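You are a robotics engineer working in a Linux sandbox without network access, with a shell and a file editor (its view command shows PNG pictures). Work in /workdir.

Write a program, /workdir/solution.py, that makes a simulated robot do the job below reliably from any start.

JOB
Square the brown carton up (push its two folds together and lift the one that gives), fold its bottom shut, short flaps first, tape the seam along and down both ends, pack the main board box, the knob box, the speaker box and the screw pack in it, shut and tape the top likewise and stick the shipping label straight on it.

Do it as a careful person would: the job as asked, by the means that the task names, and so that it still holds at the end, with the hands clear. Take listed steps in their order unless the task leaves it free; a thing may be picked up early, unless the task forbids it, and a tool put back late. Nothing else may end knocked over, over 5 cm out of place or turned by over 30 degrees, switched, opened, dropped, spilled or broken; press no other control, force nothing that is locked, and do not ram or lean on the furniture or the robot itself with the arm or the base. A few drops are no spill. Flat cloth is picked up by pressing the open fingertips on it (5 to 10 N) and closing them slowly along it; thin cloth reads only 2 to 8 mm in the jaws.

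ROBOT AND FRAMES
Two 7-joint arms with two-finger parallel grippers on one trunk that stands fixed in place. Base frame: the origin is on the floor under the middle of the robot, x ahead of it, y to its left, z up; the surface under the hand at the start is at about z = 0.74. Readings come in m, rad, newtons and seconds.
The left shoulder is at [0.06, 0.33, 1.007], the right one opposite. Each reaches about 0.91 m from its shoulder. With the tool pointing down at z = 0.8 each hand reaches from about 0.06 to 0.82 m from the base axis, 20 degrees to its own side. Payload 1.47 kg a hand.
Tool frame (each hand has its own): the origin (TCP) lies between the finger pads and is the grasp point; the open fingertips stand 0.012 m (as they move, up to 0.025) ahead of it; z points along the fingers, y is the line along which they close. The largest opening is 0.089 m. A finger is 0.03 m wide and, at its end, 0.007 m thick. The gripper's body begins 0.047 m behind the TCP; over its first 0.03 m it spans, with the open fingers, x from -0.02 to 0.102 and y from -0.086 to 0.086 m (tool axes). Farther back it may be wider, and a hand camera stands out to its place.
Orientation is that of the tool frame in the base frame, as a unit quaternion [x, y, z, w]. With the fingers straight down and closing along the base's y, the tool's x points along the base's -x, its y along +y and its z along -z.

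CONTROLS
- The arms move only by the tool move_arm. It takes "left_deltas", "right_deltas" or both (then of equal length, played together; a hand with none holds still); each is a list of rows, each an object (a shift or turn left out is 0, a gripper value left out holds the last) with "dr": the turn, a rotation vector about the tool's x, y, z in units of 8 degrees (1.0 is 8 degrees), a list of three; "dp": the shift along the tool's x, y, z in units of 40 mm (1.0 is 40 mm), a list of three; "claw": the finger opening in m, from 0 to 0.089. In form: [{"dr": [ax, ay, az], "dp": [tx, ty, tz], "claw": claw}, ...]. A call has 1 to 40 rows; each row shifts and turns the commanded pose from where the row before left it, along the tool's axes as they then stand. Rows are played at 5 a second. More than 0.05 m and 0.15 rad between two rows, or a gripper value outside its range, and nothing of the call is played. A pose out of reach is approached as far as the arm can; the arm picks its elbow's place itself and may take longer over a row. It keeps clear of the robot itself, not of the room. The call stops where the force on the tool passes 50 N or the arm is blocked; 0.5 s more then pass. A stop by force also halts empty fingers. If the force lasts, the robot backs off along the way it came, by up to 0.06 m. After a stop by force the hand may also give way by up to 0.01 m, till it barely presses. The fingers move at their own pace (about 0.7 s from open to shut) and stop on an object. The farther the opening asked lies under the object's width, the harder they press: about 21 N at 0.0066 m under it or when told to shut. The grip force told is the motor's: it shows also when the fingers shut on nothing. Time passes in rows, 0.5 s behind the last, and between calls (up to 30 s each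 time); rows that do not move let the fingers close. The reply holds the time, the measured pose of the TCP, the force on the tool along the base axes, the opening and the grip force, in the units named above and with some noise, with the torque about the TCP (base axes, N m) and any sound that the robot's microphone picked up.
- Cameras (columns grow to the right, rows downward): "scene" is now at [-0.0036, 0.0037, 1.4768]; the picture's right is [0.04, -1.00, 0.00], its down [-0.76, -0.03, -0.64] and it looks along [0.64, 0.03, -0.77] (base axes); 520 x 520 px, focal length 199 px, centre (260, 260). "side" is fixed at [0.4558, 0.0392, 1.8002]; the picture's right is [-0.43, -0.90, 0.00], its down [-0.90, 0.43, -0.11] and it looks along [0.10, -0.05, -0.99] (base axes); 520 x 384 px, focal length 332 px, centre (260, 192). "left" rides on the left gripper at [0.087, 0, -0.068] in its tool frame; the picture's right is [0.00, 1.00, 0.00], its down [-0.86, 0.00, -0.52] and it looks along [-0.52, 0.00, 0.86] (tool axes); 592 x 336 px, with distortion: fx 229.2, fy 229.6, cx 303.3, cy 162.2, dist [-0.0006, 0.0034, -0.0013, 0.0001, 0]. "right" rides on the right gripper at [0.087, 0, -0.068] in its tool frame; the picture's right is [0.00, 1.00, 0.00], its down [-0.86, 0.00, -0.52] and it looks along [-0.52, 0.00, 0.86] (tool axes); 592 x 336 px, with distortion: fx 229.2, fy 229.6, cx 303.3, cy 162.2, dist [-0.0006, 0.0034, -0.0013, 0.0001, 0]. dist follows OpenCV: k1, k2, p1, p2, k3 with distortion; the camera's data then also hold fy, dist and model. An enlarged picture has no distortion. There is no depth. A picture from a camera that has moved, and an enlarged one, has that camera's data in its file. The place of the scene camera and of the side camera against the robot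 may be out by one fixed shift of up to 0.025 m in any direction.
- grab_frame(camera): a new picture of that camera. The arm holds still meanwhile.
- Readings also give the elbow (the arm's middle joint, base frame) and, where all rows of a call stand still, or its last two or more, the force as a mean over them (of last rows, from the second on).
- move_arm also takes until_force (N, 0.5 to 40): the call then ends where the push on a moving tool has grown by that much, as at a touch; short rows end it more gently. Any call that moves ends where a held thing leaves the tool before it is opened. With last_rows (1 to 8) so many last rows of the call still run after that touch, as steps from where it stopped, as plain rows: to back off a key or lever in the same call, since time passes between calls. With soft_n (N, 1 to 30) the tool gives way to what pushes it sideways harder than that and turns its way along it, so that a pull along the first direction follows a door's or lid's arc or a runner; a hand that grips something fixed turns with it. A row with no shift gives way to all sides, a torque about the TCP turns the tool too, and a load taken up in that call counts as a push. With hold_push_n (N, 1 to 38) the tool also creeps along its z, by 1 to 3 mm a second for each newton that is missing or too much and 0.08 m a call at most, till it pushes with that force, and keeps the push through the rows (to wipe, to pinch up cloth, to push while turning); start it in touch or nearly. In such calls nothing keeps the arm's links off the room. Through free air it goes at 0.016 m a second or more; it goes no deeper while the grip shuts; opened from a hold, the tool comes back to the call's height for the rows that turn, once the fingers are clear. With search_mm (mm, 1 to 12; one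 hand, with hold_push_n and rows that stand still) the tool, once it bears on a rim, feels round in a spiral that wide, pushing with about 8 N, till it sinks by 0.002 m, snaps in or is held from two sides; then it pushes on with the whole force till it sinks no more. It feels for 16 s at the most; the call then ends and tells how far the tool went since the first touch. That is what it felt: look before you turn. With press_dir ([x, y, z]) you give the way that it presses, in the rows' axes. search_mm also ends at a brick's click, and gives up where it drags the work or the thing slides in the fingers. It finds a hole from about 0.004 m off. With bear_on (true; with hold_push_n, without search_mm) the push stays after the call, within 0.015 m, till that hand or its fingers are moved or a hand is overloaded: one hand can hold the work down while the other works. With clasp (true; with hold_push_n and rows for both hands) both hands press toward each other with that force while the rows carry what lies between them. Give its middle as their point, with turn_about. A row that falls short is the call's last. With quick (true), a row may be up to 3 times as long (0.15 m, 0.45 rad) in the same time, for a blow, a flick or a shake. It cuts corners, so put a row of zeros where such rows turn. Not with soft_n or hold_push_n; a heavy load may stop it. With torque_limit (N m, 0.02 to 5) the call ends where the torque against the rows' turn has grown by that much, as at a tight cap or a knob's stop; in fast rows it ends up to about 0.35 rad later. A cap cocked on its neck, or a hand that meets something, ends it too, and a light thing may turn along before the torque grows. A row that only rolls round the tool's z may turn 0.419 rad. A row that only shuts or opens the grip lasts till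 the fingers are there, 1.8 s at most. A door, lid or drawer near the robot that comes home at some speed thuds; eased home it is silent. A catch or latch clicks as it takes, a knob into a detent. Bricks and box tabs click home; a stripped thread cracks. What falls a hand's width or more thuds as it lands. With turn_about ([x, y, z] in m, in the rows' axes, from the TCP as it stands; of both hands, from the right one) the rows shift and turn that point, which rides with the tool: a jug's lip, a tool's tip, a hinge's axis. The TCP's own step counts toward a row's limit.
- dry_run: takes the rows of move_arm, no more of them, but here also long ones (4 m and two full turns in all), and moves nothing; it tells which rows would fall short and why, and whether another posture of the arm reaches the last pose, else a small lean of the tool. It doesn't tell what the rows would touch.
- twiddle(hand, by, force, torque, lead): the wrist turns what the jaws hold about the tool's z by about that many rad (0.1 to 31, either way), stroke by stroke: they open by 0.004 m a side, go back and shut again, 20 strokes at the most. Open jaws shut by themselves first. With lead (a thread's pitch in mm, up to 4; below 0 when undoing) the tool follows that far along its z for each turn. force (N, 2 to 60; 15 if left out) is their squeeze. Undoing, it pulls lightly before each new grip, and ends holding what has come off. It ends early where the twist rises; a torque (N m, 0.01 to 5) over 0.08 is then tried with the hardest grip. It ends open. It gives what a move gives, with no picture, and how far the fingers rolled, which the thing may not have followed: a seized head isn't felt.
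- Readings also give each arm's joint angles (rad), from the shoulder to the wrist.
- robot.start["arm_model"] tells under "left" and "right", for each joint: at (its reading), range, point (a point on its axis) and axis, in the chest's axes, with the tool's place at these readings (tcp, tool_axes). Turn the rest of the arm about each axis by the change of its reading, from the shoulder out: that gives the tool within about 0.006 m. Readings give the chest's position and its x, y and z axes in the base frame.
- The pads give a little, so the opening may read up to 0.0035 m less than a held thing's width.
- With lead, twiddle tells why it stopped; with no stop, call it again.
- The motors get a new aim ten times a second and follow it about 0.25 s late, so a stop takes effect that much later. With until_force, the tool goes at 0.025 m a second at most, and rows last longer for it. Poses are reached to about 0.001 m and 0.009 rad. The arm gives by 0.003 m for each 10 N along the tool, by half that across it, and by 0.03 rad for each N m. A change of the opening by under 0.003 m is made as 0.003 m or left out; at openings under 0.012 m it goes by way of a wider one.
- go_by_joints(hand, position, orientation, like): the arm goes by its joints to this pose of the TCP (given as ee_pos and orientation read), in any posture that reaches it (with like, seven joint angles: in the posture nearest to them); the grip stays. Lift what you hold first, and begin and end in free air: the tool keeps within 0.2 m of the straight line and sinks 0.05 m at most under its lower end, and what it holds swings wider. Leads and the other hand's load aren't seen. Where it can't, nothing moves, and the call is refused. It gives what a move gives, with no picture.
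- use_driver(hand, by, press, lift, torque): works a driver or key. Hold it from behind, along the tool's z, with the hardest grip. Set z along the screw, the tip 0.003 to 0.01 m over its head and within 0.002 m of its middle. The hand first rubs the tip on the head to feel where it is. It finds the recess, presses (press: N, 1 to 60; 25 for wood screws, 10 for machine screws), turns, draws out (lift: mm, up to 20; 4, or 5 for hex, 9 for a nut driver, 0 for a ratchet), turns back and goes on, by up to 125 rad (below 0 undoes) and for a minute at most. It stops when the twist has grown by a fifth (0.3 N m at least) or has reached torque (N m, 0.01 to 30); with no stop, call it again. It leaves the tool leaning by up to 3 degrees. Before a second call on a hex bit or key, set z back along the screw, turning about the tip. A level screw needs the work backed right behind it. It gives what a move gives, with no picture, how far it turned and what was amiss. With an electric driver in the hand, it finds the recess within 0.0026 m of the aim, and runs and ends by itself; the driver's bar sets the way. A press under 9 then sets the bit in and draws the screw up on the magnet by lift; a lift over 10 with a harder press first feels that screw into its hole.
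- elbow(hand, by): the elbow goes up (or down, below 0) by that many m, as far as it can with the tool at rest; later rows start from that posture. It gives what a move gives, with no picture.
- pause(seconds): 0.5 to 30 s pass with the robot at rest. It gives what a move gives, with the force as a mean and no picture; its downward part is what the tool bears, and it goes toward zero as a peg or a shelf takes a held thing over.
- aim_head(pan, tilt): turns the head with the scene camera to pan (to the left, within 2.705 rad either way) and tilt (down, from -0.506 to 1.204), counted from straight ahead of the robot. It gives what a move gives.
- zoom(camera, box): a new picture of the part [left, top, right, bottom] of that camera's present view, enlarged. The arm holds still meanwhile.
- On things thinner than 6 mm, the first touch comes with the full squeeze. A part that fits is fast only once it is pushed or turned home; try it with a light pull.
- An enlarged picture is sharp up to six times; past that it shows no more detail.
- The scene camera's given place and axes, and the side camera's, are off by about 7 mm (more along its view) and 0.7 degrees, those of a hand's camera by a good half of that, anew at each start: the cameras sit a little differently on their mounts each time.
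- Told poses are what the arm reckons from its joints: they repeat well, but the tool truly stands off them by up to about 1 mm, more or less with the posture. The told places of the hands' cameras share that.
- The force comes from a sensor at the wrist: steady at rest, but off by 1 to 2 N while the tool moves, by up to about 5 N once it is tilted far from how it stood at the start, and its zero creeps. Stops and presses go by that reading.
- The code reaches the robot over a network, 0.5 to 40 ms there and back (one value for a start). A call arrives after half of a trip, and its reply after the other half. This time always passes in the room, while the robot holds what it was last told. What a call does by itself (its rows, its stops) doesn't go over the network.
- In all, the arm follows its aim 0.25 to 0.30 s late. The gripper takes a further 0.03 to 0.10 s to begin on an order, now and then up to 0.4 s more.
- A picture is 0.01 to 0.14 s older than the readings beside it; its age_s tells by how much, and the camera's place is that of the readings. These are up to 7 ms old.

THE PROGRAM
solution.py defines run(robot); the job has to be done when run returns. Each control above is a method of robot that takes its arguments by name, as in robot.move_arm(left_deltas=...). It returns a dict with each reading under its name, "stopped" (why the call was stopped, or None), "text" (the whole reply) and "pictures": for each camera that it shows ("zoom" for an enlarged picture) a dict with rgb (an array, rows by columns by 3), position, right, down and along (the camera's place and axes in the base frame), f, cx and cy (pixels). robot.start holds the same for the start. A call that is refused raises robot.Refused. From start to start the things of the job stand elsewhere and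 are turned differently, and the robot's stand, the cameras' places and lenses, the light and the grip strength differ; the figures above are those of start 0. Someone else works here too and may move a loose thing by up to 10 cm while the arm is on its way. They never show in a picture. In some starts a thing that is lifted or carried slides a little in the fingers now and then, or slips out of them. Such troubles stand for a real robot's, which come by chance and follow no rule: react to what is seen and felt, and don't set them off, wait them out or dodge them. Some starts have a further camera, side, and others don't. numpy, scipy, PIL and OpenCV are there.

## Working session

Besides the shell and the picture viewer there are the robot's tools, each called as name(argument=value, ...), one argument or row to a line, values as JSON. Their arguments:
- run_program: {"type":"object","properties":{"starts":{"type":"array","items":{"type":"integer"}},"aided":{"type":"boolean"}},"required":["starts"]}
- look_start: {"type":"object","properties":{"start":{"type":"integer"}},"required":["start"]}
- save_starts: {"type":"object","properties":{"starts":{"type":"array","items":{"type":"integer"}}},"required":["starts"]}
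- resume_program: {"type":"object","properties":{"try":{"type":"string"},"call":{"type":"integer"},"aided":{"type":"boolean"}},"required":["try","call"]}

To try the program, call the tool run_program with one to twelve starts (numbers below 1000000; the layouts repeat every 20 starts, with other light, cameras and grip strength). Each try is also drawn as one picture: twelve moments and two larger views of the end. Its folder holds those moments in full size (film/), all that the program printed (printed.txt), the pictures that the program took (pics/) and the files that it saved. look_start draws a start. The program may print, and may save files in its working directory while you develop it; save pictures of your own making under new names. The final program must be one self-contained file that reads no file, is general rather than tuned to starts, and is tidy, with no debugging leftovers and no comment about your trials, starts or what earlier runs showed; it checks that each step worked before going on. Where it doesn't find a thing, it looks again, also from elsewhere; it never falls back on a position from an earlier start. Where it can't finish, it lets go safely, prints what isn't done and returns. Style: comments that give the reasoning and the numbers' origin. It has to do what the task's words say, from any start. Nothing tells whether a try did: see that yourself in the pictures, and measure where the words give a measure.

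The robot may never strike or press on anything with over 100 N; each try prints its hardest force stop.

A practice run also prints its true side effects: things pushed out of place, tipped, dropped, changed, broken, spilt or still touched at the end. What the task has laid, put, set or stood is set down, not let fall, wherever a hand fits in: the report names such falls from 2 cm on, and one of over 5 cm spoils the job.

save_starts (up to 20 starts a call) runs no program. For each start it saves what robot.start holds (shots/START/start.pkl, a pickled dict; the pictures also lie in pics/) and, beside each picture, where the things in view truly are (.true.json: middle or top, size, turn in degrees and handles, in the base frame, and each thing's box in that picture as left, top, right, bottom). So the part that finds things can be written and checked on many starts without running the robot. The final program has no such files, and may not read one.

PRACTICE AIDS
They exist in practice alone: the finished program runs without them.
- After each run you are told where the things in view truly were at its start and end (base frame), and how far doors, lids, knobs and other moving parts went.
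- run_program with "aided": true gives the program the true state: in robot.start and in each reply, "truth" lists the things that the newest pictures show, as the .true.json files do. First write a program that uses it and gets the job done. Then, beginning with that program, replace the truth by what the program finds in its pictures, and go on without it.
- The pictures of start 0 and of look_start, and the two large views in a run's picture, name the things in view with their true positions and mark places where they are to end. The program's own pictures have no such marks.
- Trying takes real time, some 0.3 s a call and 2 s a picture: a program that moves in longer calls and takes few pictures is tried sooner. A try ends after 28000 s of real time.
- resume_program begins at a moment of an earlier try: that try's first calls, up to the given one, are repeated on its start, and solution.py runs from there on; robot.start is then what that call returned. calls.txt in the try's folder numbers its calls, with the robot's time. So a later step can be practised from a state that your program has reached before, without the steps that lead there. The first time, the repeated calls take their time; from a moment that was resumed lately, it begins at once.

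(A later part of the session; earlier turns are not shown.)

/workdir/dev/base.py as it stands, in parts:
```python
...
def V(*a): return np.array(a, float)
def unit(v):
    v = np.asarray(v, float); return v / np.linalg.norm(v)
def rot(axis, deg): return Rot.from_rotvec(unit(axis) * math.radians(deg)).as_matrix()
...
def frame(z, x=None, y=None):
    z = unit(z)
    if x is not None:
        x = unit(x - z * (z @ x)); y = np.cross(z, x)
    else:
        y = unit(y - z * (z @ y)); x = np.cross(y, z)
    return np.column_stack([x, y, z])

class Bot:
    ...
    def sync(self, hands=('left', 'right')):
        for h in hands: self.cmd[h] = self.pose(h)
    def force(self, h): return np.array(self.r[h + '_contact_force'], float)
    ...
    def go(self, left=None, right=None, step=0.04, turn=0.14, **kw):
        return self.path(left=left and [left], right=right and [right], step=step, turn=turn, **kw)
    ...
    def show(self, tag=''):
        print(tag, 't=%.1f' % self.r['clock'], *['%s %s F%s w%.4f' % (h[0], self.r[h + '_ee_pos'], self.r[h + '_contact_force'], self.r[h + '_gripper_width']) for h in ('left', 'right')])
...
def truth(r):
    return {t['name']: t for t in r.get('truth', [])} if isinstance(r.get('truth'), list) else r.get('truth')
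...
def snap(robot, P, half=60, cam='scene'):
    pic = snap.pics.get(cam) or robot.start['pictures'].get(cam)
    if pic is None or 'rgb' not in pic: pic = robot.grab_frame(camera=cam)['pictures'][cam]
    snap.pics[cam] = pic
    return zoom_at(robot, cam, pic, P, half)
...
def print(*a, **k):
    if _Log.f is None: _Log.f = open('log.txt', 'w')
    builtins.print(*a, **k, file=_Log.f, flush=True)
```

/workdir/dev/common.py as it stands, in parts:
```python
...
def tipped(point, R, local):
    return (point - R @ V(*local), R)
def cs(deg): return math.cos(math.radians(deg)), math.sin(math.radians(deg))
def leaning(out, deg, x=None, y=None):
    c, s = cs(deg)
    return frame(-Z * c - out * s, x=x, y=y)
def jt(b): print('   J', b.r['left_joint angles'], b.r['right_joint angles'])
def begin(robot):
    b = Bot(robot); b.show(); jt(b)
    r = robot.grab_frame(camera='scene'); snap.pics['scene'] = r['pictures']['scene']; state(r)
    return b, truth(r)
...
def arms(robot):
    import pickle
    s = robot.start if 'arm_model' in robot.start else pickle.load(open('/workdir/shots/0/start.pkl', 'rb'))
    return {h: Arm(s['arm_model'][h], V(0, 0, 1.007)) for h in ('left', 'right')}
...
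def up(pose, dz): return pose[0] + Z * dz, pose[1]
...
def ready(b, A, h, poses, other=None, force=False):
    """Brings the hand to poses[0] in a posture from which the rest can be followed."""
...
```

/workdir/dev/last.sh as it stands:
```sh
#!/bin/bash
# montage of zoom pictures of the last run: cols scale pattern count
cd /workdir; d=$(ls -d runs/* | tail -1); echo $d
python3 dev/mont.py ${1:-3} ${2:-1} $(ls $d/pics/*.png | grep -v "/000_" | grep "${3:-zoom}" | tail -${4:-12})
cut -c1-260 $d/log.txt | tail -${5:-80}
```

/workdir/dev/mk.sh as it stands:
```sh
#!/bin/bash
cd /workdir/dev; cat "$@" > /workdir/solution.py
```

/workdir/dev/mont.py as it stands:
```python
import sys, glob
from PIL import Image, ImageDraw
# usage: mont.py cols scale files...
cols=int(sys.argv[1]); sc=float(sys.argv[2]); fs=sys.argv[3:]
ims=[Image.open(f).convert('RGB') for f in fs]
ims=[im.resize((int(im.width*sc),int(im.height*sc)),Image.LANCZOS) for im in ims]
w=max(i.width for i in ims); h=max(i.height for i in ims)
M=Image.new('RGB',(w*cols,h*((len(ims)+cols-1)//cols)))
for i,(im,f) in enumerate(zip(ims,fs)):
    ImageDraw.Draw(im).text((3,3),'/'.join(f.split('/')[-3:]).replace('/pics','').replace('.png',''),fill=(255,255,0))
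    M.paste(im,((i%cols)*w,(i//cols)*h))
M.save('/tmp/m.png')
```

View /tmp/m.png

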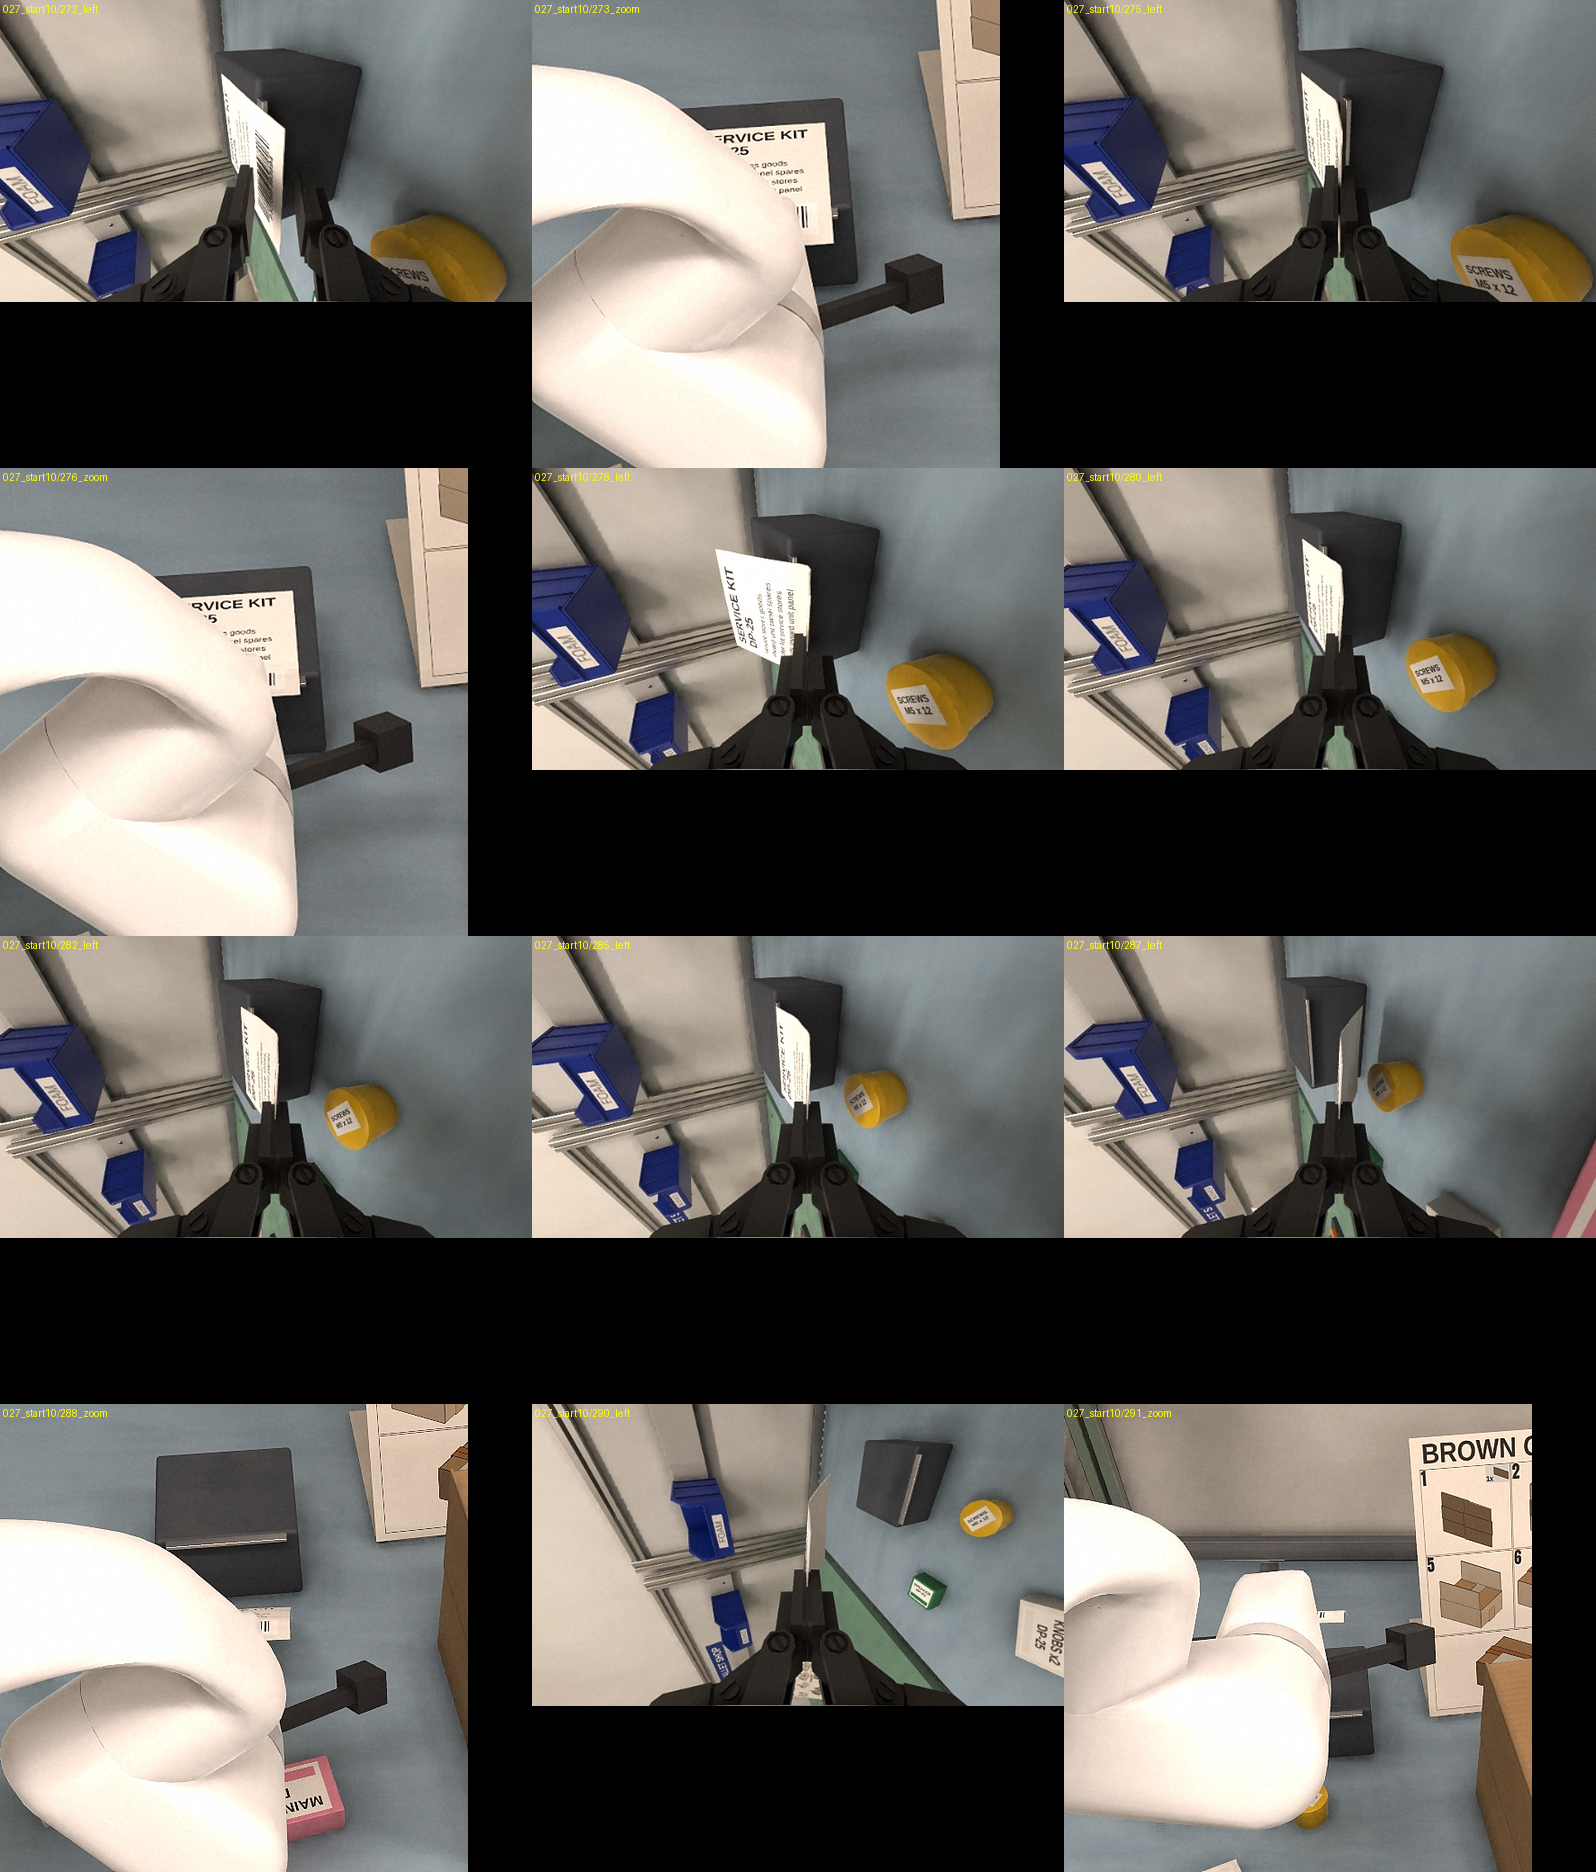

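```bash
cd /workdir; tail -3 runs/027_start10/calls.txt; cd dev; cat > e21.py <<'EOF'
def run(robot):
    b, T = begin(robot); A = arms(robot)
    m = rot(Z, 191) @ X; h = np.cross(m, Z); c = V(0.499, -0.166, 0.9295)
    def lab(tag):
        r = robot.grab_frame(camera='left'); print(tag, truth(r).get('shipping label'), b.force('left'), b.force('right'), b.r['left_gripper_width'])
    def hold(p, f, pitch):
        cp, sp = cs(pitch); R = frame(f * cp - Z * sp, x=-np.cross(Z, f))
        return tipped(p, R, (0, 0, 0.0243))
    far = c + h * 0.036 - m * 0.057
    def arc(a, pitch, r=0.099): return hold(far + m * r * cs(a)[0] + Z * r * cs(a)[1], -m, pitch)
    RR = leaning(unit(-h - m), 25, x=-h)
    def dab(a, w, z): return tipped(c + m * a + h * w + Z * z, RR, (0, 0, 0.0243))
    ready(b, A, 'right', [dab(-.03, -.12, .15), dab(-.03, .036, .02)])
    b.go(left=up(arc(32, 20), 0.05), right=dab(-.03, -.12, .1), claw=dict(right=0.0)); jt(b); lab('over')
    for a, p in ((36, 20), (28, 20), (20, 26), (13, 33), (8, 40)):
        b.go(left=arc(a, p), step=0.006, rest=2); b.show('arc %d' % a); lab('arc')
    snap(robot, c, 50, 'side')
    b.go(right=dab(-.025, .036, .03)); jt(b)
    b.go(right=dab(-.025, .036, -.01), step=0.004, until_force=8); b.show('pressed'); lab('pressed')
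    b.go(left=up(b.cmd['left'], 0.004), claw=0.008, rest=3); b.show('opened'); lab('opened')
    for k in range(3):
        b.go(left=(b.cmd['left'][0] + m * 0.012 + Z * 0.002, None), step=0.004, rest=2); b.show('back'); lab('back')
    b.go(left=(b.cmd['left'][0] + m * 0.05 + h * 0.15 + Z * 0.1, None))
    b.sync(); b.go(right=dab(-.025, -.1, .1)); r = snap(robot, c, 45); print(truth(r).get('shipping label'))
    for a in (0.045, 0.02):
        b.go(right=dab(a, .036, .03)); b.go(right=dab(a, .036, -.01), step=0.004, until_force=8); b.show('pressed'); b.go(right=dab(a, .036, .03))
    b.go(right=dab(-.025, -.2, .1)); r = snap(robot, c, 45); print(truth(r).get('shipping label'))
EOF
./mk.sh base.py kin.py common.py e21.py
```

```text
234 453.8 s grab_frame
235 453.8 s zoom
236 455.3 s pause
```

resume_program(
  try="027_start10",
  call=236,
  aided=true,
)

```text
start 10: the program ran to its end; ended at 496 s after 38 calls; force stops 0; side effects: none; picture: runs/028_start10/film.png
truly, at the start (base frame, m): brown carton middle [0.445, -0.116, 0.742], turned -88.0 degrees; main board box middle [0.423, 0.09, 0.753], turned 17.0 degrees; brown carton inside top [0.403, -0.117, 0.833], turned -88.0 degrees; knob box middle [0.45, 0.229, 0.754], turned 26.0 degrees; speaker box middle [0.584, 0.296, 0.755], turned 97.0 degrees; screw pack middle [0.566, 0.136, 0.756], turned -119.0 degrees; shipping label middle [0.676, 0.129, 0.815], turned -84.0 degrees; brown carton left wall middle [0.444, -0.091, 0.749], turned to 2.0 degrees (shut 90.0, open 0.0); brown carton left bottom flap middle [0.354, -0.094, 0.749], turned to 0.0 degrees (shut 90.0, open 0.0); brown carton front bottom flap middle [0.351, -0.119, 0.742], turned to 0.0 degrees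 (shut 90.0, open 0.0); brown carton left top flap middle [0.534, -0.087, 0.749], turned to 0.0 degrees (shut 90.0, open 0.0); brown carton front top flap middle [0.539, -0.112, 0.742], turned to 0.0 degrees (shut 90.0, open 0.0); brown carton back wall middle [0.452, -0.295, 0.752], turned to 178.0 degrees (shut 90.0, open 0.0); brown carton back bottom flap middle [0.358, -0.299, 0.752], turned to 0.0 degrees (shut 90.0, open 0.0); brown carton back top flap middle [0.546, -0.292, 0.752], turned to 0.0 degrees (shut 90.0, open 0.0); label feeder middle [0.702, 0.131, 0.777], turned -84.0 degrees
truly, at the end (base frame, m): brown carton middle [0.515, -0.256, 0.879], turned 11.0 degrees; main board box middle [0.424, 0.083, 0.753], turned 17.0 degrees; brown carton inside top [0.498, -0.166, 0.921], turned 11.0 degrees; knob box middle [0.45, 0.229, 0.754], turned 26.0 degrees; speaker box middle [0.585, 0.296, 0.755], turned 97.0 degrees; screw pack middle [0.566, 0.136, 0.756], turned -119.0 degrees; shipping label middle [0.49, -0.131, 0.93], turned -80.0 degrees; brown carton front bottom flap middle [0.506, -0.211, 0.927], turned to 90.1 degrees (shut 90.0, open 0.0); brown carton right bottom flap middle [0.571, -0.151, 0.923], turned to 89.9 degrees (shut 90.0, open 0.0); brown carton left bottom flap middle [0.431, -0.18, 0.923], turned to 89.9 degrees (shut 90.0, open 0.0); brown carton back bottom flap middle [0.496, -0.119, 0.927], turned to 90.1 degrees (shut 90.0, open 0.0); brown carton back wall middle [0.487, -0.075, 0.879], turned to 92.1 degrees (shut 90.0, open 0.0); brown carton left wall middle [0.386, -0.187, 0.879], turned to 87.9 degrees (shut 90.0, open 0.0); brown carton right wall middle [0.616, -0.144, 0.879], turned to 87.9 degrees (shut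 90.0, open 0.0); brown carton front top flap middle [0.514, -0.256, 0.785], turned to 0.8 degrees (shut 90.0, open 0.0); brown carton left top flap middle [0.386, -0.187, 0.789], turned to 0.0 degrees (shut 90.0, open 0.0)
truly, parts that move: brown carton left wall turns from 90 (shut) to 0 (open) degrees: 2 at the start, 2 to 87.9 on the way, 87.9 at the end; brown carton left bottom flap turns from 90 (shut) to 0 (open) degrees: 0 at the start, 0 to 90 on the way, 89.9 at the end; brown carton front bottom flap turns from 90 (shut) to 0 (open) degrees: 0 at the start, 0 to 90.1 on the way, 90.1 at the end; brown carton left top flap turns from 90 (shut) to 0 (open) degrees: 0 at the start, 0 to 0 on the way, 0 at the end; brown carton front top flap turns from 90 (shut) to 0 (open) degrees: 0 at the start, 0 to 1.6 on the way, 0.8 at the end; brown carton back wall turns from 90 (shut) to 0 (open) degrees: 178 at the start, 92.1 to 178 on the way, 92.1 at the end; brown carton back bottom flap turns from 90 (shut) to 0 (open) degrees: 0 at the start, 0 to 90.3 on the way, 90.1 at the end; brown carton back top flap turns from 90 (shut) to 0 (open) degrees: 0 at the start, -0.8 to 0.2 on the way, 0.2 at the end
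```

```bash
cd /workdir; dev/last.sh 4 0.75 "zoom\|left" 14 90
```

```text
runs/028_start10
 t=455.6 l [0.5028, 0.1121, 1.0451] F[0.1, -0.6, -0.8] w0.0004 r [0.5386, -0.5763, 1.0774] F[0.0, 0.1, -0.4] w0.0448
   J [-0.12, -0.435, 0.653, 2.492, -1.456, 0.391, 0.398] [-0.541, 0.211, 0.077, 1.464, -0.017, 1.463, -0.236]
   STATE  ([0.516, -0.257, 0.879], 11.0, 90) bbf=90.3 btf=-0.8 bw=92.1 fbf=90.1 lbf=90.0 rbf=90.0 rw=87.9
   ready right direct 0.10 best 0.09 [-0.2   0.49  0.27  1.01  0.15  2.01  1.53] [-0.03  0.38  0.35  1.56  0.21  1.5   1.69]
   J [0.401, 0.511, 1.047, 1.806, -1.646, 1.618, 0.513] [-0.103, 0.426, 0.106, 1.227, 0.202, 1.854, 1.445]
over {'name': 'shipping label', 'centre': [0.499, -0.13, 1.008], 'size': [0.092, 0.114, 0.0], 'yaw': -80.0, 'tilt': 35, 'foot_top_z': [0.978, 1.038]} [ 0.  -0.5 -0.9] [-0.1  0.2 -0.4] 0.0004
arc 36 t=463.9 l [0.4466, -0.1393, 0.9971] F[0.0, -0.7, -0.5] w0.0004 r [0.5602, -0.2834, 1.0517] F[-0.2, -0.1, -0.2] w0.0000
arc {'name': 'shipping label', 'centre': [0.503, -0.129, 0.964], 'size': [0.092, 0.114, 0.0], 'yaw': -80.0, 'tilt': 35, 'foot_top_z': [0.935, 0.994]} [ 0.  -0.7 -0.5] [-0.2 -0.1 -0.2] 0.0004
arc 28 t=465.5 l [0.441, -0.1406, 0.9836] F[-0.1, -0.6, -0.7] w0.0004 r [0.5602, -0.2834, 1.0517] F[0.0, 0.0, -0.3] w0.0000
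arc {'name': 'shipping label', 'centre': [0.499, -0.13, 0.955], 'size': [0.092, 0.114, 0.0], 'yaw': -80.0, 'tilt': 30, 'foot_top_z': [0.929, 0.981]} [-0.1 -0.6 -0.7] [ 0.   0.  -0.3] 0.0004
arc 20 t=466.8 l [0.4345, -0.1431, 0.9747] F[0.0, -0.8, -0.6] w0.0004 r [0.5602, -0.2835, 1.0517] F[-0.1, -0.2, -0.4] w0.0000
arc {'name': 'shipping label', 'centre': [0.495, -0.132, 0.95], 'size': [0.092, 0.114, 0.0], 'yaw': -79.0, 'tilt': 23, 'foot_top_z': [0.929, 0.971]} [ 0.  -0.8 -0.6] [-0.1 -0.2 -0.4] 0.0004
arc 13 t=468.2 l [0.4336, -0.1409, 0.9648] F[-0.3, -0.5, -0.5] w0.0004 r [0.5602, -0.2834, 1.0517] F[-0.2, 0.1, -0.2] w0.0000
arc {'name': 'shipping label', 'centre': [0.494, -0.13, 0.944], 'size': [0.092, 0.114, 0.0], 'yaw': -79.0, 'tilt': 13, 'foot_top_z': [0.929, 0.96]} [-0.3 -0.5 -0.5] [-0.2  0.1 -0.2] 0.0004
arc 8 t=469.6 l [0.4339, -0.1427, 0.9592] F[1.0, -0.5, 1.4] w0.0004 r [0.5603, -0.2834, 1.0516] F[0.0, -0.2, -0.1] w0.0000
arc {'name': 'shipping label', 'centre': [0.493, -0.132, 0.941], 'size': [0.092, 0.114, 0.0], 'yaw': -79.0, 'tilt': 2, 'foot_top_z': [0.929, 0.953]} [ 1.  -0.5  1.4] [ 0.  -0.2 -0.1] 0.0004
   J [0.283, 0.639, 1.141, 1.785, -1.482, 1.484, 0.483] [0.094, 0.34, 0.19, 1.569, 0.267, 1.52, 1.663]
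   !! ['stopped in row 10 (right hand): the force on the tool changed by as much as was asked']
pressed t=473.6 l [0.4335, -0.1425, 0.959] F[0.6, -0.6, 0.6] w0.0004 r [0.5254, -0.1315, 0.9565] F[-0.6, 0.0, 1.5] w0.0000
pressed {'name': 'shipping label', 'centre': [0.493, -0.131, 0.941], 'size': [0.092, 0.114, 0.0], 'yaw': -79.0, 'tilt': 0, 'foot_top_z': [0.929, 0.953]} [ 0.6 -0.6  0.6] [-0.6  0.   1.5] 0.0004
opened t=475.0 l [0.4337, -0.1423, 0.9629] F[-0.1, -0.6, -0.5] w0.0079 r [0.5253, -0.1314, 0.9565] F[-0.5, 0.3, 1.7] w0.0000
opened {'name': 'shipping label', 'centre': [0.492, -0.131, 0.941], 'size': [0.092, 0.114, 0.0], 'yaw': -79.0, 'tilt': 0, 'foot_top_z': [0.929, 0.953]} [-0.1 -0.6 -0.5] [-0.5  0.3  1.7] 0.0079
back t=477.6 l [0.4219, -0.1438, 0.965] F[-2.4, -1.5, 0.7] w0.0079 r [0.5257, -0.1316, 0.9566] F[1.1, 0.3, 1.2] w0.0000
back {'name': 'shipping label', 'centre': [0.491, -0.131, 0.937], 'size': [0.092, 0.114, 0.0], 'yaw': -80.0, 'tilt': 0, 'foot_top_z': [0.929, 0.946]} [-2.4 -1.5  0.7] [1.1 0.3 1.2] 0.0079
back t=480.1 l [0.4103, -0.1462, 0.9661] F[0.0, -0.6, -0.3] w0.0079 r [0.5256, -0.1316, 0.9566] F[0.8, -0.1, 1.6] w0.0000
back {'name': 'shipping label', 'centre': [0.49, -0.132, 0.93], 'size': [0.092, 0.114, 0.0], 'yaw': -80.0, 'tilt': 0, 'foot_top_z': [0.929, 0.93]} [ 0.  -0.6 -0.3] [ 0.8 -0.1  1.6] 0.0079
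back t=481.9 l [0.3976, -0.1485, 0.9693] F[0.0, -0.6, -0.3] w0.0079 r [0.5255, -0.1316, 0.9566] F[0.4, -0.1, 1.4] w0.0000
back {'name': 'shipping label', 'centre': [0.49, -0.132, 0.93], 'size': [0.092, 0.114, 0.0], 'yaw': -80.0, 'tilt': 0, 'foot_top_z': [0.929, 0.93]} [ 0.  -0.6 -0.3] [ 0.4 -0.1  1.4] 0.0079
{'name': 'shipping label', 'centre': [0.49, -0.132, 0.93], 'size': [0.092, 0.114, 0.0], 'yaw': -80.0, 'tilt': 0, 'foot_top_z': [0.929, 0.93]}
   !! ['stopped in row 10 (right hand): the force on the tool changed by as much as was asked']
pressed t=489.1 l [0.3205, -0.0114, 1.0681] F[0.1, -0.7, -0.5] w0.0079 r [0.4566, -0.1448, 0.9564] F[-0.5, -0.1, 1.6] w0.0000
   !! ['stopped in row 10 (right hand): the force on the tool changed by as much as was asked']
pressed t=493.2 l [0.3205, -0.0114, 1.0681] F[0.0, -0.7, -0.4] w0.0079 r [0.4817, -0.1395, 0.9567] F[-0.6, -0.3, 1.7] w0.0000
{'name': 'shipping label', 'centre': [0.49, -0.131, 0.93], 'size': [0.092, 0.114, 0.0], 'yaw': -80.0, 'tilt': 0, 'foot_top_z': [0.929, 0.931]}
```

View /tmp/m.png

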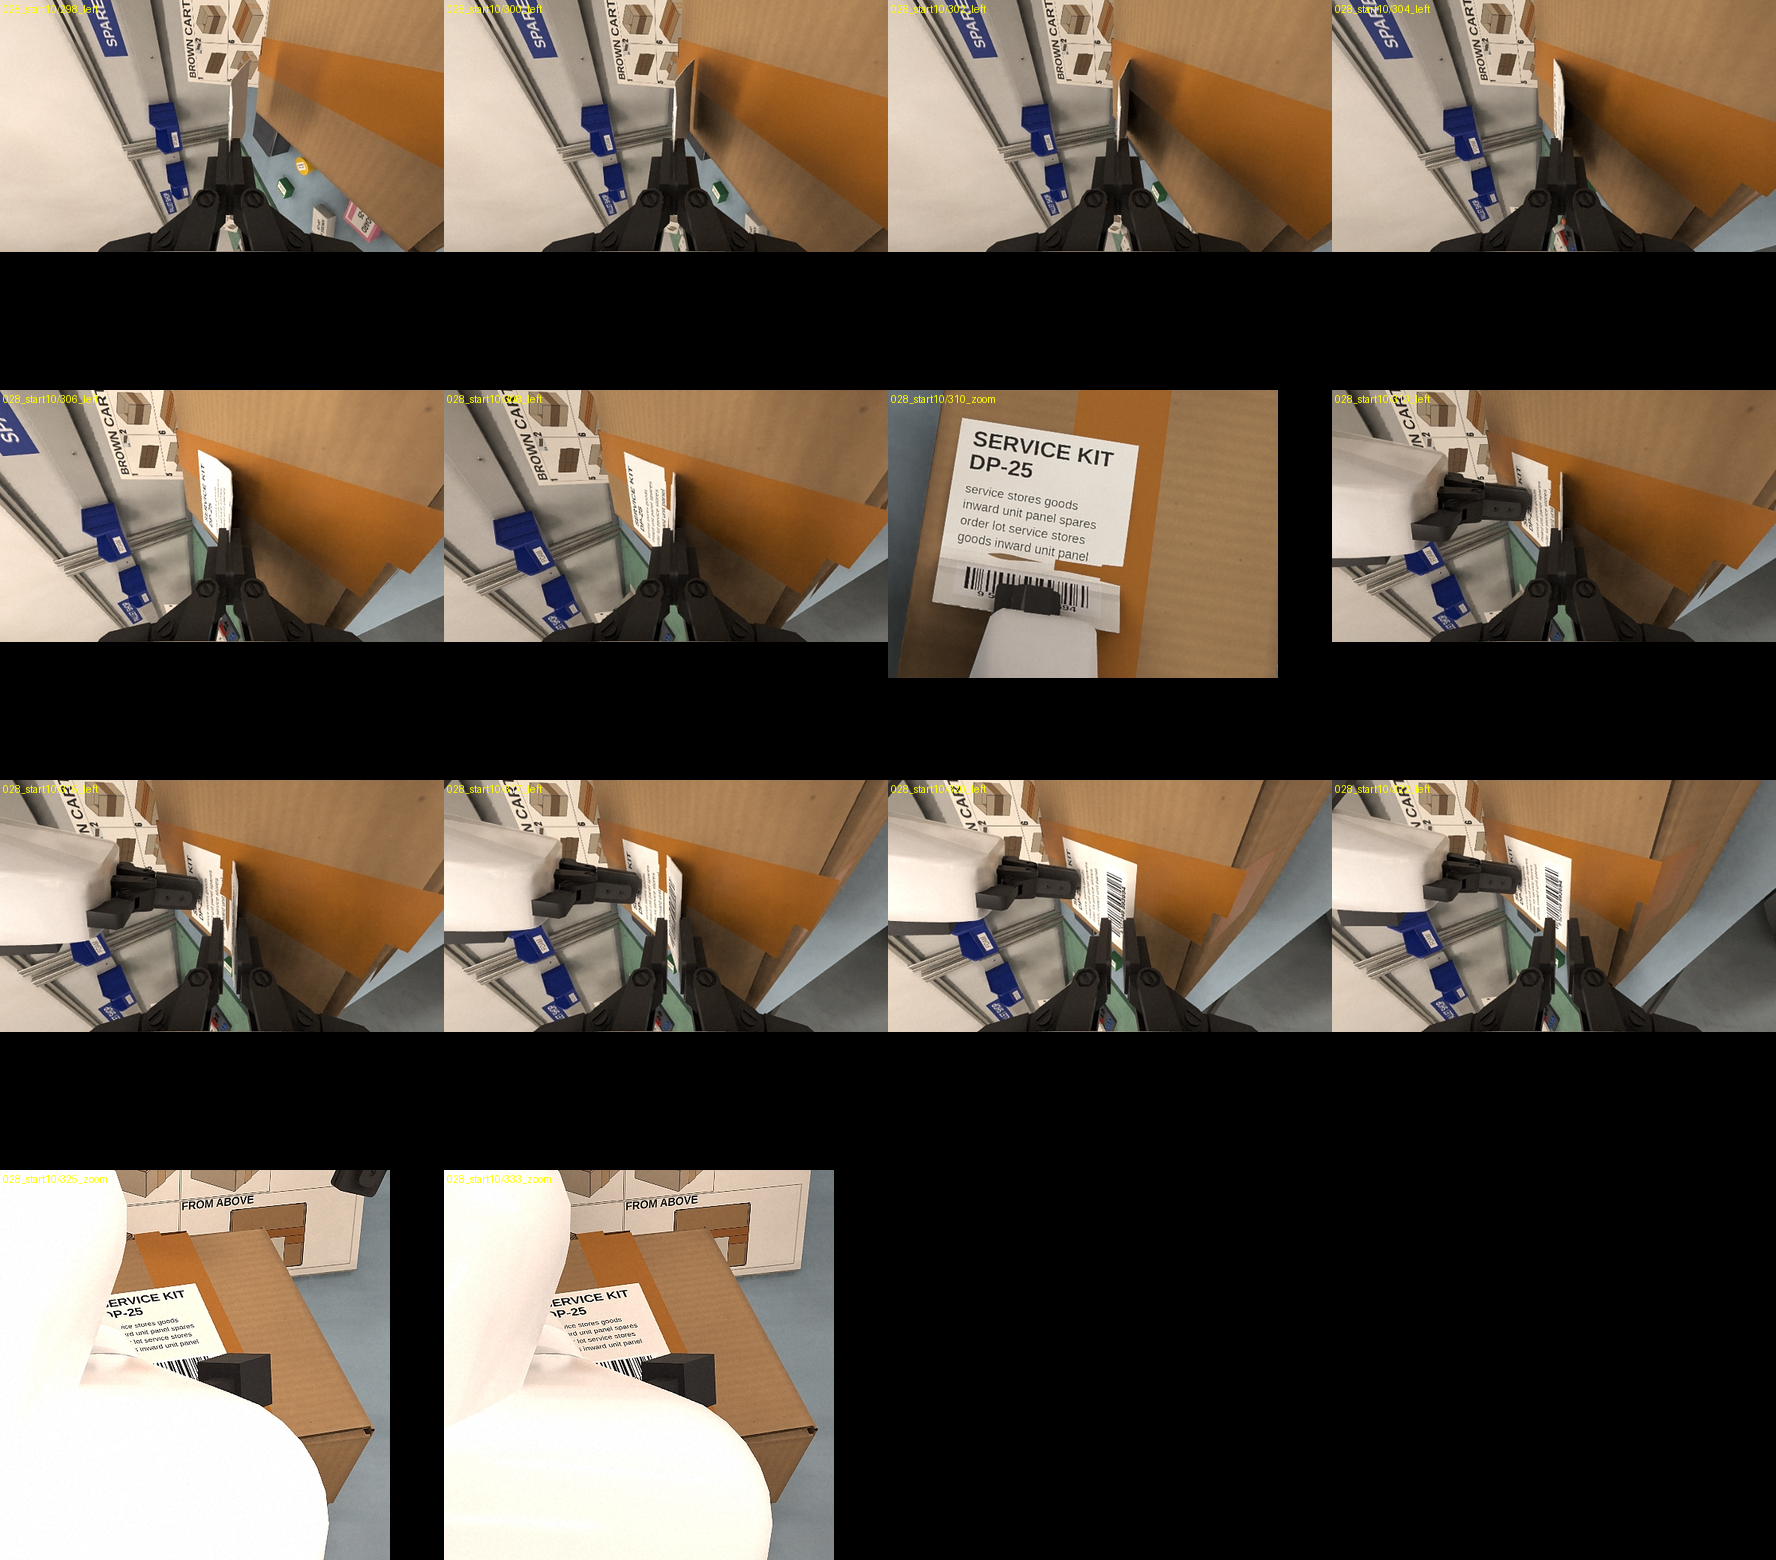

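```bash
cd /workdir
cut -c1-200 runs/009_start10/log.txt | head -70; cut -c1-200 runs/008_start10/log.txt | tail -40; ls runs/003_start15/pics runs/002_start0/pics | head -60
```

```text
 t=36.3 l [0.4425, -0.0387, 0.7654] F[0.2, 1.3, 0.6] w0.0000 r [0.4514, -0.3141, 0.9117] F[0.1, -1.3, 0.1] w0.0000
   STATE  ([0.449, -0.179, 0.742], -88.0, 0) bbf=0.0 btf=0.0 bw=88.8 fbf=0.0 ftf=0.0 lbf=0.0 ltf=0.0 lw=91.2 rbf=-0.0
 t=39.7 l [0.4448, -0.089, 0.7632] F[0.2, 0.5, -0.1] w0.0000 r [0.4528, -0.3643, 0.9117] F[-0.1, -0.9, -0.1] w0.0000
top 90 t=42.6 l [0.4444, -0.0891, 0.7631] F[-0.3, 0.6, -0.5] w0.0000 r [0.4555, -0.3676, 0.9118] F[0.0, -0.9, 0.3] w0.0000
   STATE  ([0.452, -0.23, 0.742], -87.0, 0) bbf=0.0 bw=89.6 fbf=0.0 lbf=0.0 ltf=0.0 lw=90.4 rbf=-0.0 rtf=-0.0 rw=90.4
back 75 t=44.8 l [0.4445, -0.0892, 0.7631] F[-0.2, 0.3, -0.2] w0.0000 r [0.4573, -0.4088, 0.9067] F[0.2, -0.6, -0.3] w0.0000
   STATE  ([0.452, -0.228, 0.743], -87.0, 1) bbf=0.0 btf=0.1 bw=105.3 lbf=0.0 ltf=0.0 lw=74.7 rbf=-0.0 rtf=-0.0 rw=74.7
back 60 t=46.9 l [0.4445, -0.0893, 0.7631] F[-0.2, 0.1, -0.2] w0.0000 r [0.4581, -0.447, 0.8903] F[0.0, -0.4, -0.7] w0.0000
   STATE  ([0.452, -0.226, 0.742], -88.0, 0) bbf=0.0 btf=0.1 bw=119.2 lbf=0.0 ltf=0.0 lw=60.8 rbf=-0.0 rtf=-0.0 rw=60.8
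back 45 t=49.1 l [0.4445, -0.0893, 0.7631] F[-0.2, -0.2, -0.2] w0.0000 r [0.4595, -0.4806, 0.865] F[0.2, -0.3, 0.0] w0.0000
   STATE  ([0.451, -0.225, 0.742], -88.0, 0) bbf=0.0 btf=0.1 bw=133.7 lbf=0.0 ltf=0.0 lw=46.3 rbf=-0.0 rtf=-0.0 rw=46.3
back 40 t=50.4 l [0.4445, -0.0893, 0.7631] F[-0.1, -0.2, -0.3] w0.0000 r [0.4605, -0.4889, 0.8545] F[0.1, 0.0, -0.5] w0.0000
   STATE  ([0.451, -0.225, 0.742], -88.0, 0) bbf=0.0 btf=0.1 bw=138.2 lbf=0.0 ltf=0.0 lw=41.8 rbf=-0.0 rtf=-0.0 rw=41.8
back 25 t=52.6 l [0.4445, -0.0893, 0.7631] F[0.0, -0.1, -0.4] w0.0000 r [0.4607, -0.5119, 0.8197] F[0.1, 0.2, 0.3] w0.0000
   STATE  ([0.451, -0.225, 0.742], -88.0, 0) bbf=0.0 btf=0.1 bw=150.7 lbf=0.0 ltf=0.0 lw=29.3 rbf=-0.0 rtf=-0.0 rw=29.3
   STATE  ([0.451, -0.225, 0.742], -88.0, 0) bbf=0.0 btf=0.1 bw=150.7 lbf=0.0 ltf=0.0 lw=29.3 rbf=-0.0 rtf=-0.0 rw=29.3
top 105 t=66.4 l [0.4452, -0.0884, 0.7631] F[-0.1, 2.5, -1.7] w0.0000 r [0.4542, -0.3264, 0.9068] F[-0.2, -3.0, 0.1] w0.0000
   STATE  ([0.453, -0.234, 0.743], -88.0, 0) bbf=0.0 bw=72.8 fbf=0.0 lbf=0.0 ltf=0.0 lw=107.2 rbf=-0.0 rtf=-0.0 rw=107.2
back 90 t=68.6 l [0.4445, -0.0892, 0.7633] F[0.0, 0.1, -0.3] w0.0000 r [0.4557, -0.367, 0.9124] F[0.1, -0.7, -0.2] w0.0000
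   STATE  ([0.453, -0.23, 0.742], -87.0, 0) bbf=0.0 bw=89.2 fbf=0.0 lbf=0.0 ltf=0.0 lw=90.8 rbf=-0.0 rtf=-0.0 rw=90.8
back 75 t=70.7 l [0.4445, -0.0892, 0.7632] F[-0.3, 0.2, -0.3] w0.0000 r [0.457, -0.4079, 0.907] F[0.2, -0.7, -0.3] w0.0000
   STATE  ([0.453, -0.228, 0.742], -88.0, 0) bbf=0.0 bw=104.2 fbf=0.0 lbf=0.0 ltf=0.0 lw=75.8 rbf=-0.0 rtf=-0.0 rw=75.8
back 60 t=72.9 l [0.4445, -0.0893, 0.7632] F[-0.1, -0.2, -0.4] w0.0000 r [0.4587, -0.4465, 0.8902] F[0.0, -0.3, -0.3] w0.0000
   STATE  ([0.453, -0.227, 0.742], -88.0, 0) bbf=0.0 btf=0.1 bw=118.8 lbf=0.0 ltf=0.0 lw=61.2 rbf=-0.0 rtf=-0.0 rw=61.2
back 40 t=75.2 l [0.4445, -0.0893, 0.7632] F[-0.1, -0.2, -0.4] w0.0000 r [0.4599, -0.4889, 0.8548] F[-0.1, -0.1, 0.0] w0.0000
   STATE  ([0.453, -0.227, 0.742], -88.0, 0) bbf=0.1 btf=0.1 bw=137.7 lbf=0.0 ltf=0.0 lw=42.3 rbf=-0.0 rtf=-0.0 rw=42.3
back 25 t=77.4 l [0.4445, -0.0893, 0.7632] F[-0.1, -0.1, -0.3] w0.0000 r [0.4605, -0.5115, 0.8198] F[-0.1, 0.1, -0.2] w0.0000
   STATE  ([0.453, -0.227, 0.742], -88.0, 0) bw=143.5 fbf=0.0 lbf=0.0 ltf=0.0 lw=36.5 rbf=-0.0 rtf=-0.0 rw=36.5
   STATE  ([0.453, -0.227, 0.742], -88.0, 0) bw=143.5 fbf=0.0 lbf=0.0 ltf=0.0 lw=36.5 rbf=-0.0 rtf=-0.0 rw=36.5
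top 120 t=91.2 l [0.4457, -0.0876, 0.7619] F[0.0, 3.2, -2.4] w0.0000 r [0.4533, -0.2878, 0.892] F[-0.2, -3.9, 1.8] w0.0000
   STATE  ([0.455, -0.264, 0.751], -88.0, 4) bbf=0.1 bw=45.0 fbf=0.0 lbf=0.0 ltf=0.0 lw=135.0 rbf=-0.0 rtf=0.0 rw=135.0
back 105 t=93.4 l [0.4451, -0.089, 0.7627] F[-0.2, -0.1, -0.4] w0.0000 r [0.4538, -0.3251, 0.907] F[0.1, -0.4, 0.1] w0.0000
   STATE  ([0.455, -0.264, 0.742], -88.0, 0) bbf=0.1 btf=0.1 bw=62.6 lbf=0.0 ltf=0.0 lw=117.4 rbf=-0.0 rtf=0.0 rw=117.4
back 90 t=95.6 l [0.4451, -0.089, 0.7626] F[-0.3, -0.1, -0.5] w0.0000 r [0.4556, -0.3661, 0.9123] F[0.0, -0.4, 0.1] w0.0000
   STATE  ([0.455, -0.264, 0.742], -88.0, 0) bbf=0.1 btf=0.1 bw=76.7 lbf=0.0 ltf=0.0 lw=103.3 rbf=-0.0 rtf=0.0 rw=103.3
back 75 t=97.7 l [0.4451, -0.089, 0.7626] F[-0.2, -0.1, -0.5] w0.0000 r [0.4568, -0.4076, 0.9068] F[0.0, -0.2, 0.0] w0.0000
   STATE  ([0.454, -0.264, 0.742], -88.0, 0) bbf=0.1 btf=0.1 bw=91.6 lbf=0.0 ltf=0.0 lw=88.4 rbf=-0.0 rtf=0.0 rw=88.4
back 40 t=101.2 l [0.4451, -0.089, 0.7626] F[-0.1, -0.2, -0.3] w0.0000 r [0.4599, -0.4881, 0.8541] F[0.0, 0.0, -0.1] w0.0000
   STATE  ([0.454, -0.264, 0.742], -88.0, 0) bbf=0.1 bw=112.8 lbf=0.0 ltf=0.0 lw=67.2 rbf=-0.0 rtf=0.0 rw=67.2
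back 25 t=103.4 l [0.4451, -0.089, 0.7626] F[-0.2, 0.0, -0.4] w0.0000 r [0.4608, -0.5104, 0.8191] F[0.0, 0.4, 0.2] w0.0000
   STATE  ([0.454, -0.264, 0.742], -88.0, 0) bw=112.8 fbf=0.0 lbf=0.0 ltf=0.0 lw=67.2 rbf=-0.0 rtf=0.0 rw=67.2
   STATE  ([0.454, -0.264, 0.742], -88.0, 0) bw=112.8 fbf=0.0 lbf=0.0 ltf=0.0 lw=67.2 rbf=-0.0 rtf=0.0 rw=67.2
top 120 t=117.3 l [0.4456, -0.0875, 0.7618] F[-0.1, 3.5, -2.8] w0.0000 r [0.4534, -0.2873, 0.8918] F[-0.2, -4.5, 2.4] w0.0000
   STATE  ([0.456, -0.264, 0.751], -88.0, 4) bbf=0.1 bw=45.0 fbf=0.0 lbf=0.0 ltf=0.0 lw=135.0 rbf=-0.0 rtf=0.0 rw=135.0
   STATE  ([0.456, -0.264, 0.742], -88.0, 0) fbf=-0.0 ftf=0.5 lbf=0.0 ltf=0.0 lw=95.1 rbf=-0.0 rtf=0.0 rw=95.1
   !! ['stopped in row 5 (left hand): the force on the tool changed by as much as was asked']
L touch t=12.4 l [0.4414, 0.0179, 0.7648] F[0.0, -0.2, 0.2] w0.0000 r [0.4556, -0.4341, 0.7735] F[0.0, 0.1, -0.1] w0.0000
   !! ['stopped in row 5 (right hand): the force on the tool changed by as much as was asked']
R touch t=13.9 l [0.4413, 0.018, 0.7648] F[-0.1, -0.1, 0.1] w0.0000 r [0.456, -0.4341, 0.7646] F[0.4, 0.4, 0.6] w0.0000
0.0012025590356042892 0.002939735736893212
in t=14.9 l [0.4405, 0.0089, 0.7656] F[-0.2, 0.0, 0.1] w0.0000 r [0.4555, -0.4264, 0.7656] F[-0.2, -0.3, -0.1] w0.0000
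in t=17.1 l [0.4408, 0.0123, 0.7656] F[-0.1, 5.3, 1.6] w0.0000 r [0.4553, -0.4205, 0.7665] F[0.3, -6.2, -0.9] w0.0000
th 4 t=18.4 l [0.4412, 0.0131, 0.7655] F[0.1, 6.7, 1.7] w0.0000 r [0.4551, -0.4203, 0.7759] F[0.3, -6.9, -0.3] w0.0000
   STATE  ([0.445, -0.11, 0.745], -88.0, 1) bbf=0.0 btf=0.0 bw=178.0 fbf=0.0 ftf=0.0 lbf=0.0 ltf=0.0 lw=2.0
th 7 t=19.7 l [0.4412, 0.0148, 0.7654] F[-0.6, 6.7, 0.7] w0.0000 r [0.4552, -0.4187, 0.7847] F[0.4, -6.9, 0.0] w0.0000
   STATE  ([0.445, -0.108, 0.747], -88.0, 3) bbf=0.0 btf=0.0 bw=177.9 fbf=0.0 ftf=0.0 lbf=0.0 ltf=0.0 lw=2.1
th 10 t=21.1 l [0.441, 0.0151, 0.7653] F[-0.8, 9.0, 0.6] w0.0000 r [0.4561, -0.4181, 0.7929] F[0.3, -9.4, 0.1] w0.0000
   STATE  ([0.445, -0.108, 0.75], -88.0, 4) bbf=0.0 btf=0.0 bw=177.9 fbf=0.0 ftf=0.0 lbf=0.0 ltf=0.0 lw=2.1
th 15 t=22.7 l [0.4411, 0.0167, 0.7651] F[-1.7, 11.4, 1.9] w0.0000 r [0.4555, -0.4161, 0.8072] F[0.5, -12.1, 0.7] w0.0000
   STATE  ([0.445, -0.107, 0.754], -88.0, 6) bbf=0.0 btf=0.0 bw=177.9 fbf=0.0 ftf=0.0 lbf=0.0 ltf=0.0 lw=2.1
th 20 t=24.2 l [0.4404, 0.0153, 0.7649] F[-1.0, 10.8, -0.2] w0.0000 r [0.4557, -0.4109, 0.8196] F[0.0, -10.6, 1.8] w0.0000
   STATE  ([0.445, -0.11, 0.742], -88.0, 0) bbf=0.0 btf=0.0 bw=159.7 fbf=0.0 ftf=0.0 lbf=0.0 ltf=0.0 lw=20.3
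th 30 t=26.2 l [0.4414, 0.0144, 0.7649] F[-0.2, 13.1, -0.5] w0.0000 r [0.4565, -0.4021, 0.8442] F[0.7, -11.4, 4.3] w0.0000
   STATE  ([0.446, -0.112, 0.742], -88.0, 0) bbf=0.0 btf=0.0 bw=150.3 fbf=0.0 ftf=0.0 lbf=0.0 ltf=0.0 lw=29.7 rbf=-0.0
th 40 t=27.9 l [0.4417, 0.0094, 0.7643] F[-0.7, 13.7, -0.4] w0.0000 r [0.4558, -0.3932, 0.8667] F[0.5, -11.1, 5.9] w0.0000
   STATE  ([0.446, -0.119, 0.743], -88.0, 0) bbf=0.0 btf=0.0 bw=140.9 fbf=0.0 ftf=0.0 lbf=0.0 ltf=0.0 lw=39.1 rbf=-0.0
th 50 t=29.7 l [0.4422, 0.0024, 0.765] F[-0.8, 11.3, -1.4] w0.0000 r [0.4561, -0.3811, 0.8851] F[0.1, -9.7, 7.8] w0.0000
   STATE  ([0.447, -0.129, 0.743], -88.0, 1) bbf=0.0 btf=0.0 bw=130.4 fbf=0.0 ftf=0.0 lbf=0.0 ltf=0.0 lw=49.6 rbf=-0.0
th 60 t=31.4 l [0.4426, -0.0047, 0.7648] F[-0.4, 11.6, -1.5] w0.0000 r [0.4556, -0.3678, 0.9007] F[0.5, -9.3, 9.9] w0.0000
   STATE  ([0.448, -0.137, 0.743], -88.0, 1) bbf=0.0 btf=0.0 bw=121.3 fbf=0.0 ftf=0.0 lbf=0.0 ltf=0.0 lw=58.7 rbf=-0.0
th 70 t=33.2 l [0.443, -0.0128, 0.7641] F[-0.9, 12.2, -1.2] w0.0000 r [0.4555, -0.353, 0.9133] F[-0.4, -9.0, 14.6] w0.0000
   STATE  ([0.448, -0.147, 0.744], -87.0, 1) bbf=0.0 btf=0.0 bw=112.0 fbf=0.0 ftf=0.0 lbf=0.0 ltf=0.0 lw=68.1 rbf=-0.0
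th 80 t=34.8 l [0.4442, -0.0217, 0.7659] F[-1.0, 13.5, 2.7] w0.0000 r [0.4554, -0.3362, 0.9212] F[0.0, -7.5, 19.8] w0.0000
   STATE  ([0.449, -0.158, 0.745], -88.0, 2) bbf=0.0 btf=0.0 bw=101.4 fbf=0.0 ftf=0.0 lbf=0.0 ltf=0.0 lw=78.6 rbf=-0.0
th 90 t=36.3 l [0.4427, -0.0387, 0.7654] F[0.2, 1.3, 0.6] w0.0000 r [0.4512, -0.3141, 0.9118] F[0.1, -1.3, 0.1] w0.0000
   STATE  ([0.449, -0.179, 0.742], -88.0, 0) bbf=0.0 bw=88.8 fbf=0.0 lbf=0.0 ltf=0.0 lw=91.2 rbf=-0.0 rtf=-0.0 rw=91.2
 t=38.7 l [0.4424, -0.0388, 0.765] F[-0.2, 0.4, -0.1] w0.0000 r [0.4524, -0.3439, 0.9124] F[0.1, -1.0, 0.2] w0.0000
   STATE  ([0.449, -0.176, 0.744], -88.0, 1) bbf=0.0 bw=101.3 fbf=0.0 lbf=0.0 ltf=0.0 lw=78.7 rbf=-0.0 rtf=-0.0 rw=78.7
 t=42.2 l [0.4424, -0.0389, 0.765] F[-0.3, 0.2, 0.0] w0.0000 r [0.4546, -0.404, 0.9124] F[0.1, -0.6, -0.1] w0.0000
   STATE  ([0.448, -0.174, 0.746], -88.0, 2) bbf=0.0 btf=0.0 bw=123.0 fbf=0.0 ftf=0.0 lbf=0.0 ltf=0.0 lw=57.0 rbf=-0.0
   STATE  ([0.448, -0.174, 0.746], -88.0, 2) bbf=0.0 btf=0.1 bw=123.0 fbf=0.0 ftf=0.0 lbf=0.0 ltf=0.0 lw=57.0 rbf=-0.0
runs/002_start0/pics:
000_left.json
000_left.png
000_right.json
000_right.png
000_scene.json
000_scene.png
000_side.json
000_side.png
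002_zoom.json
002_zoom.png
005_right.json
005_right.png
006_zoom.json
006_zoom.png
008_right.json
008_right.png
009_zoom.json
009_zoom.png
010_zoom.json
010_zoom.png

runs/003_start15/pics:
000_left.json
000_left.png
000_right.json
000_right.png
000_scene.json
000_scene.png
000_side.json
000_side.png
002_scene.json
002_scene.png
004_right.json
004_right.png
009_right.json
009_right.png
010_zoom.json
010_zoom.png
014_right.json
014_right.png
015_zoom.json
015_zoom.png
020_right.json
020_right.png
021_zoom.json
021_zoom.png
025_right.json
025_right.png
026_zoom.json
026_zoom.png
031_right.json
031_right.png
032_zoom.json
032_zoom.png
```

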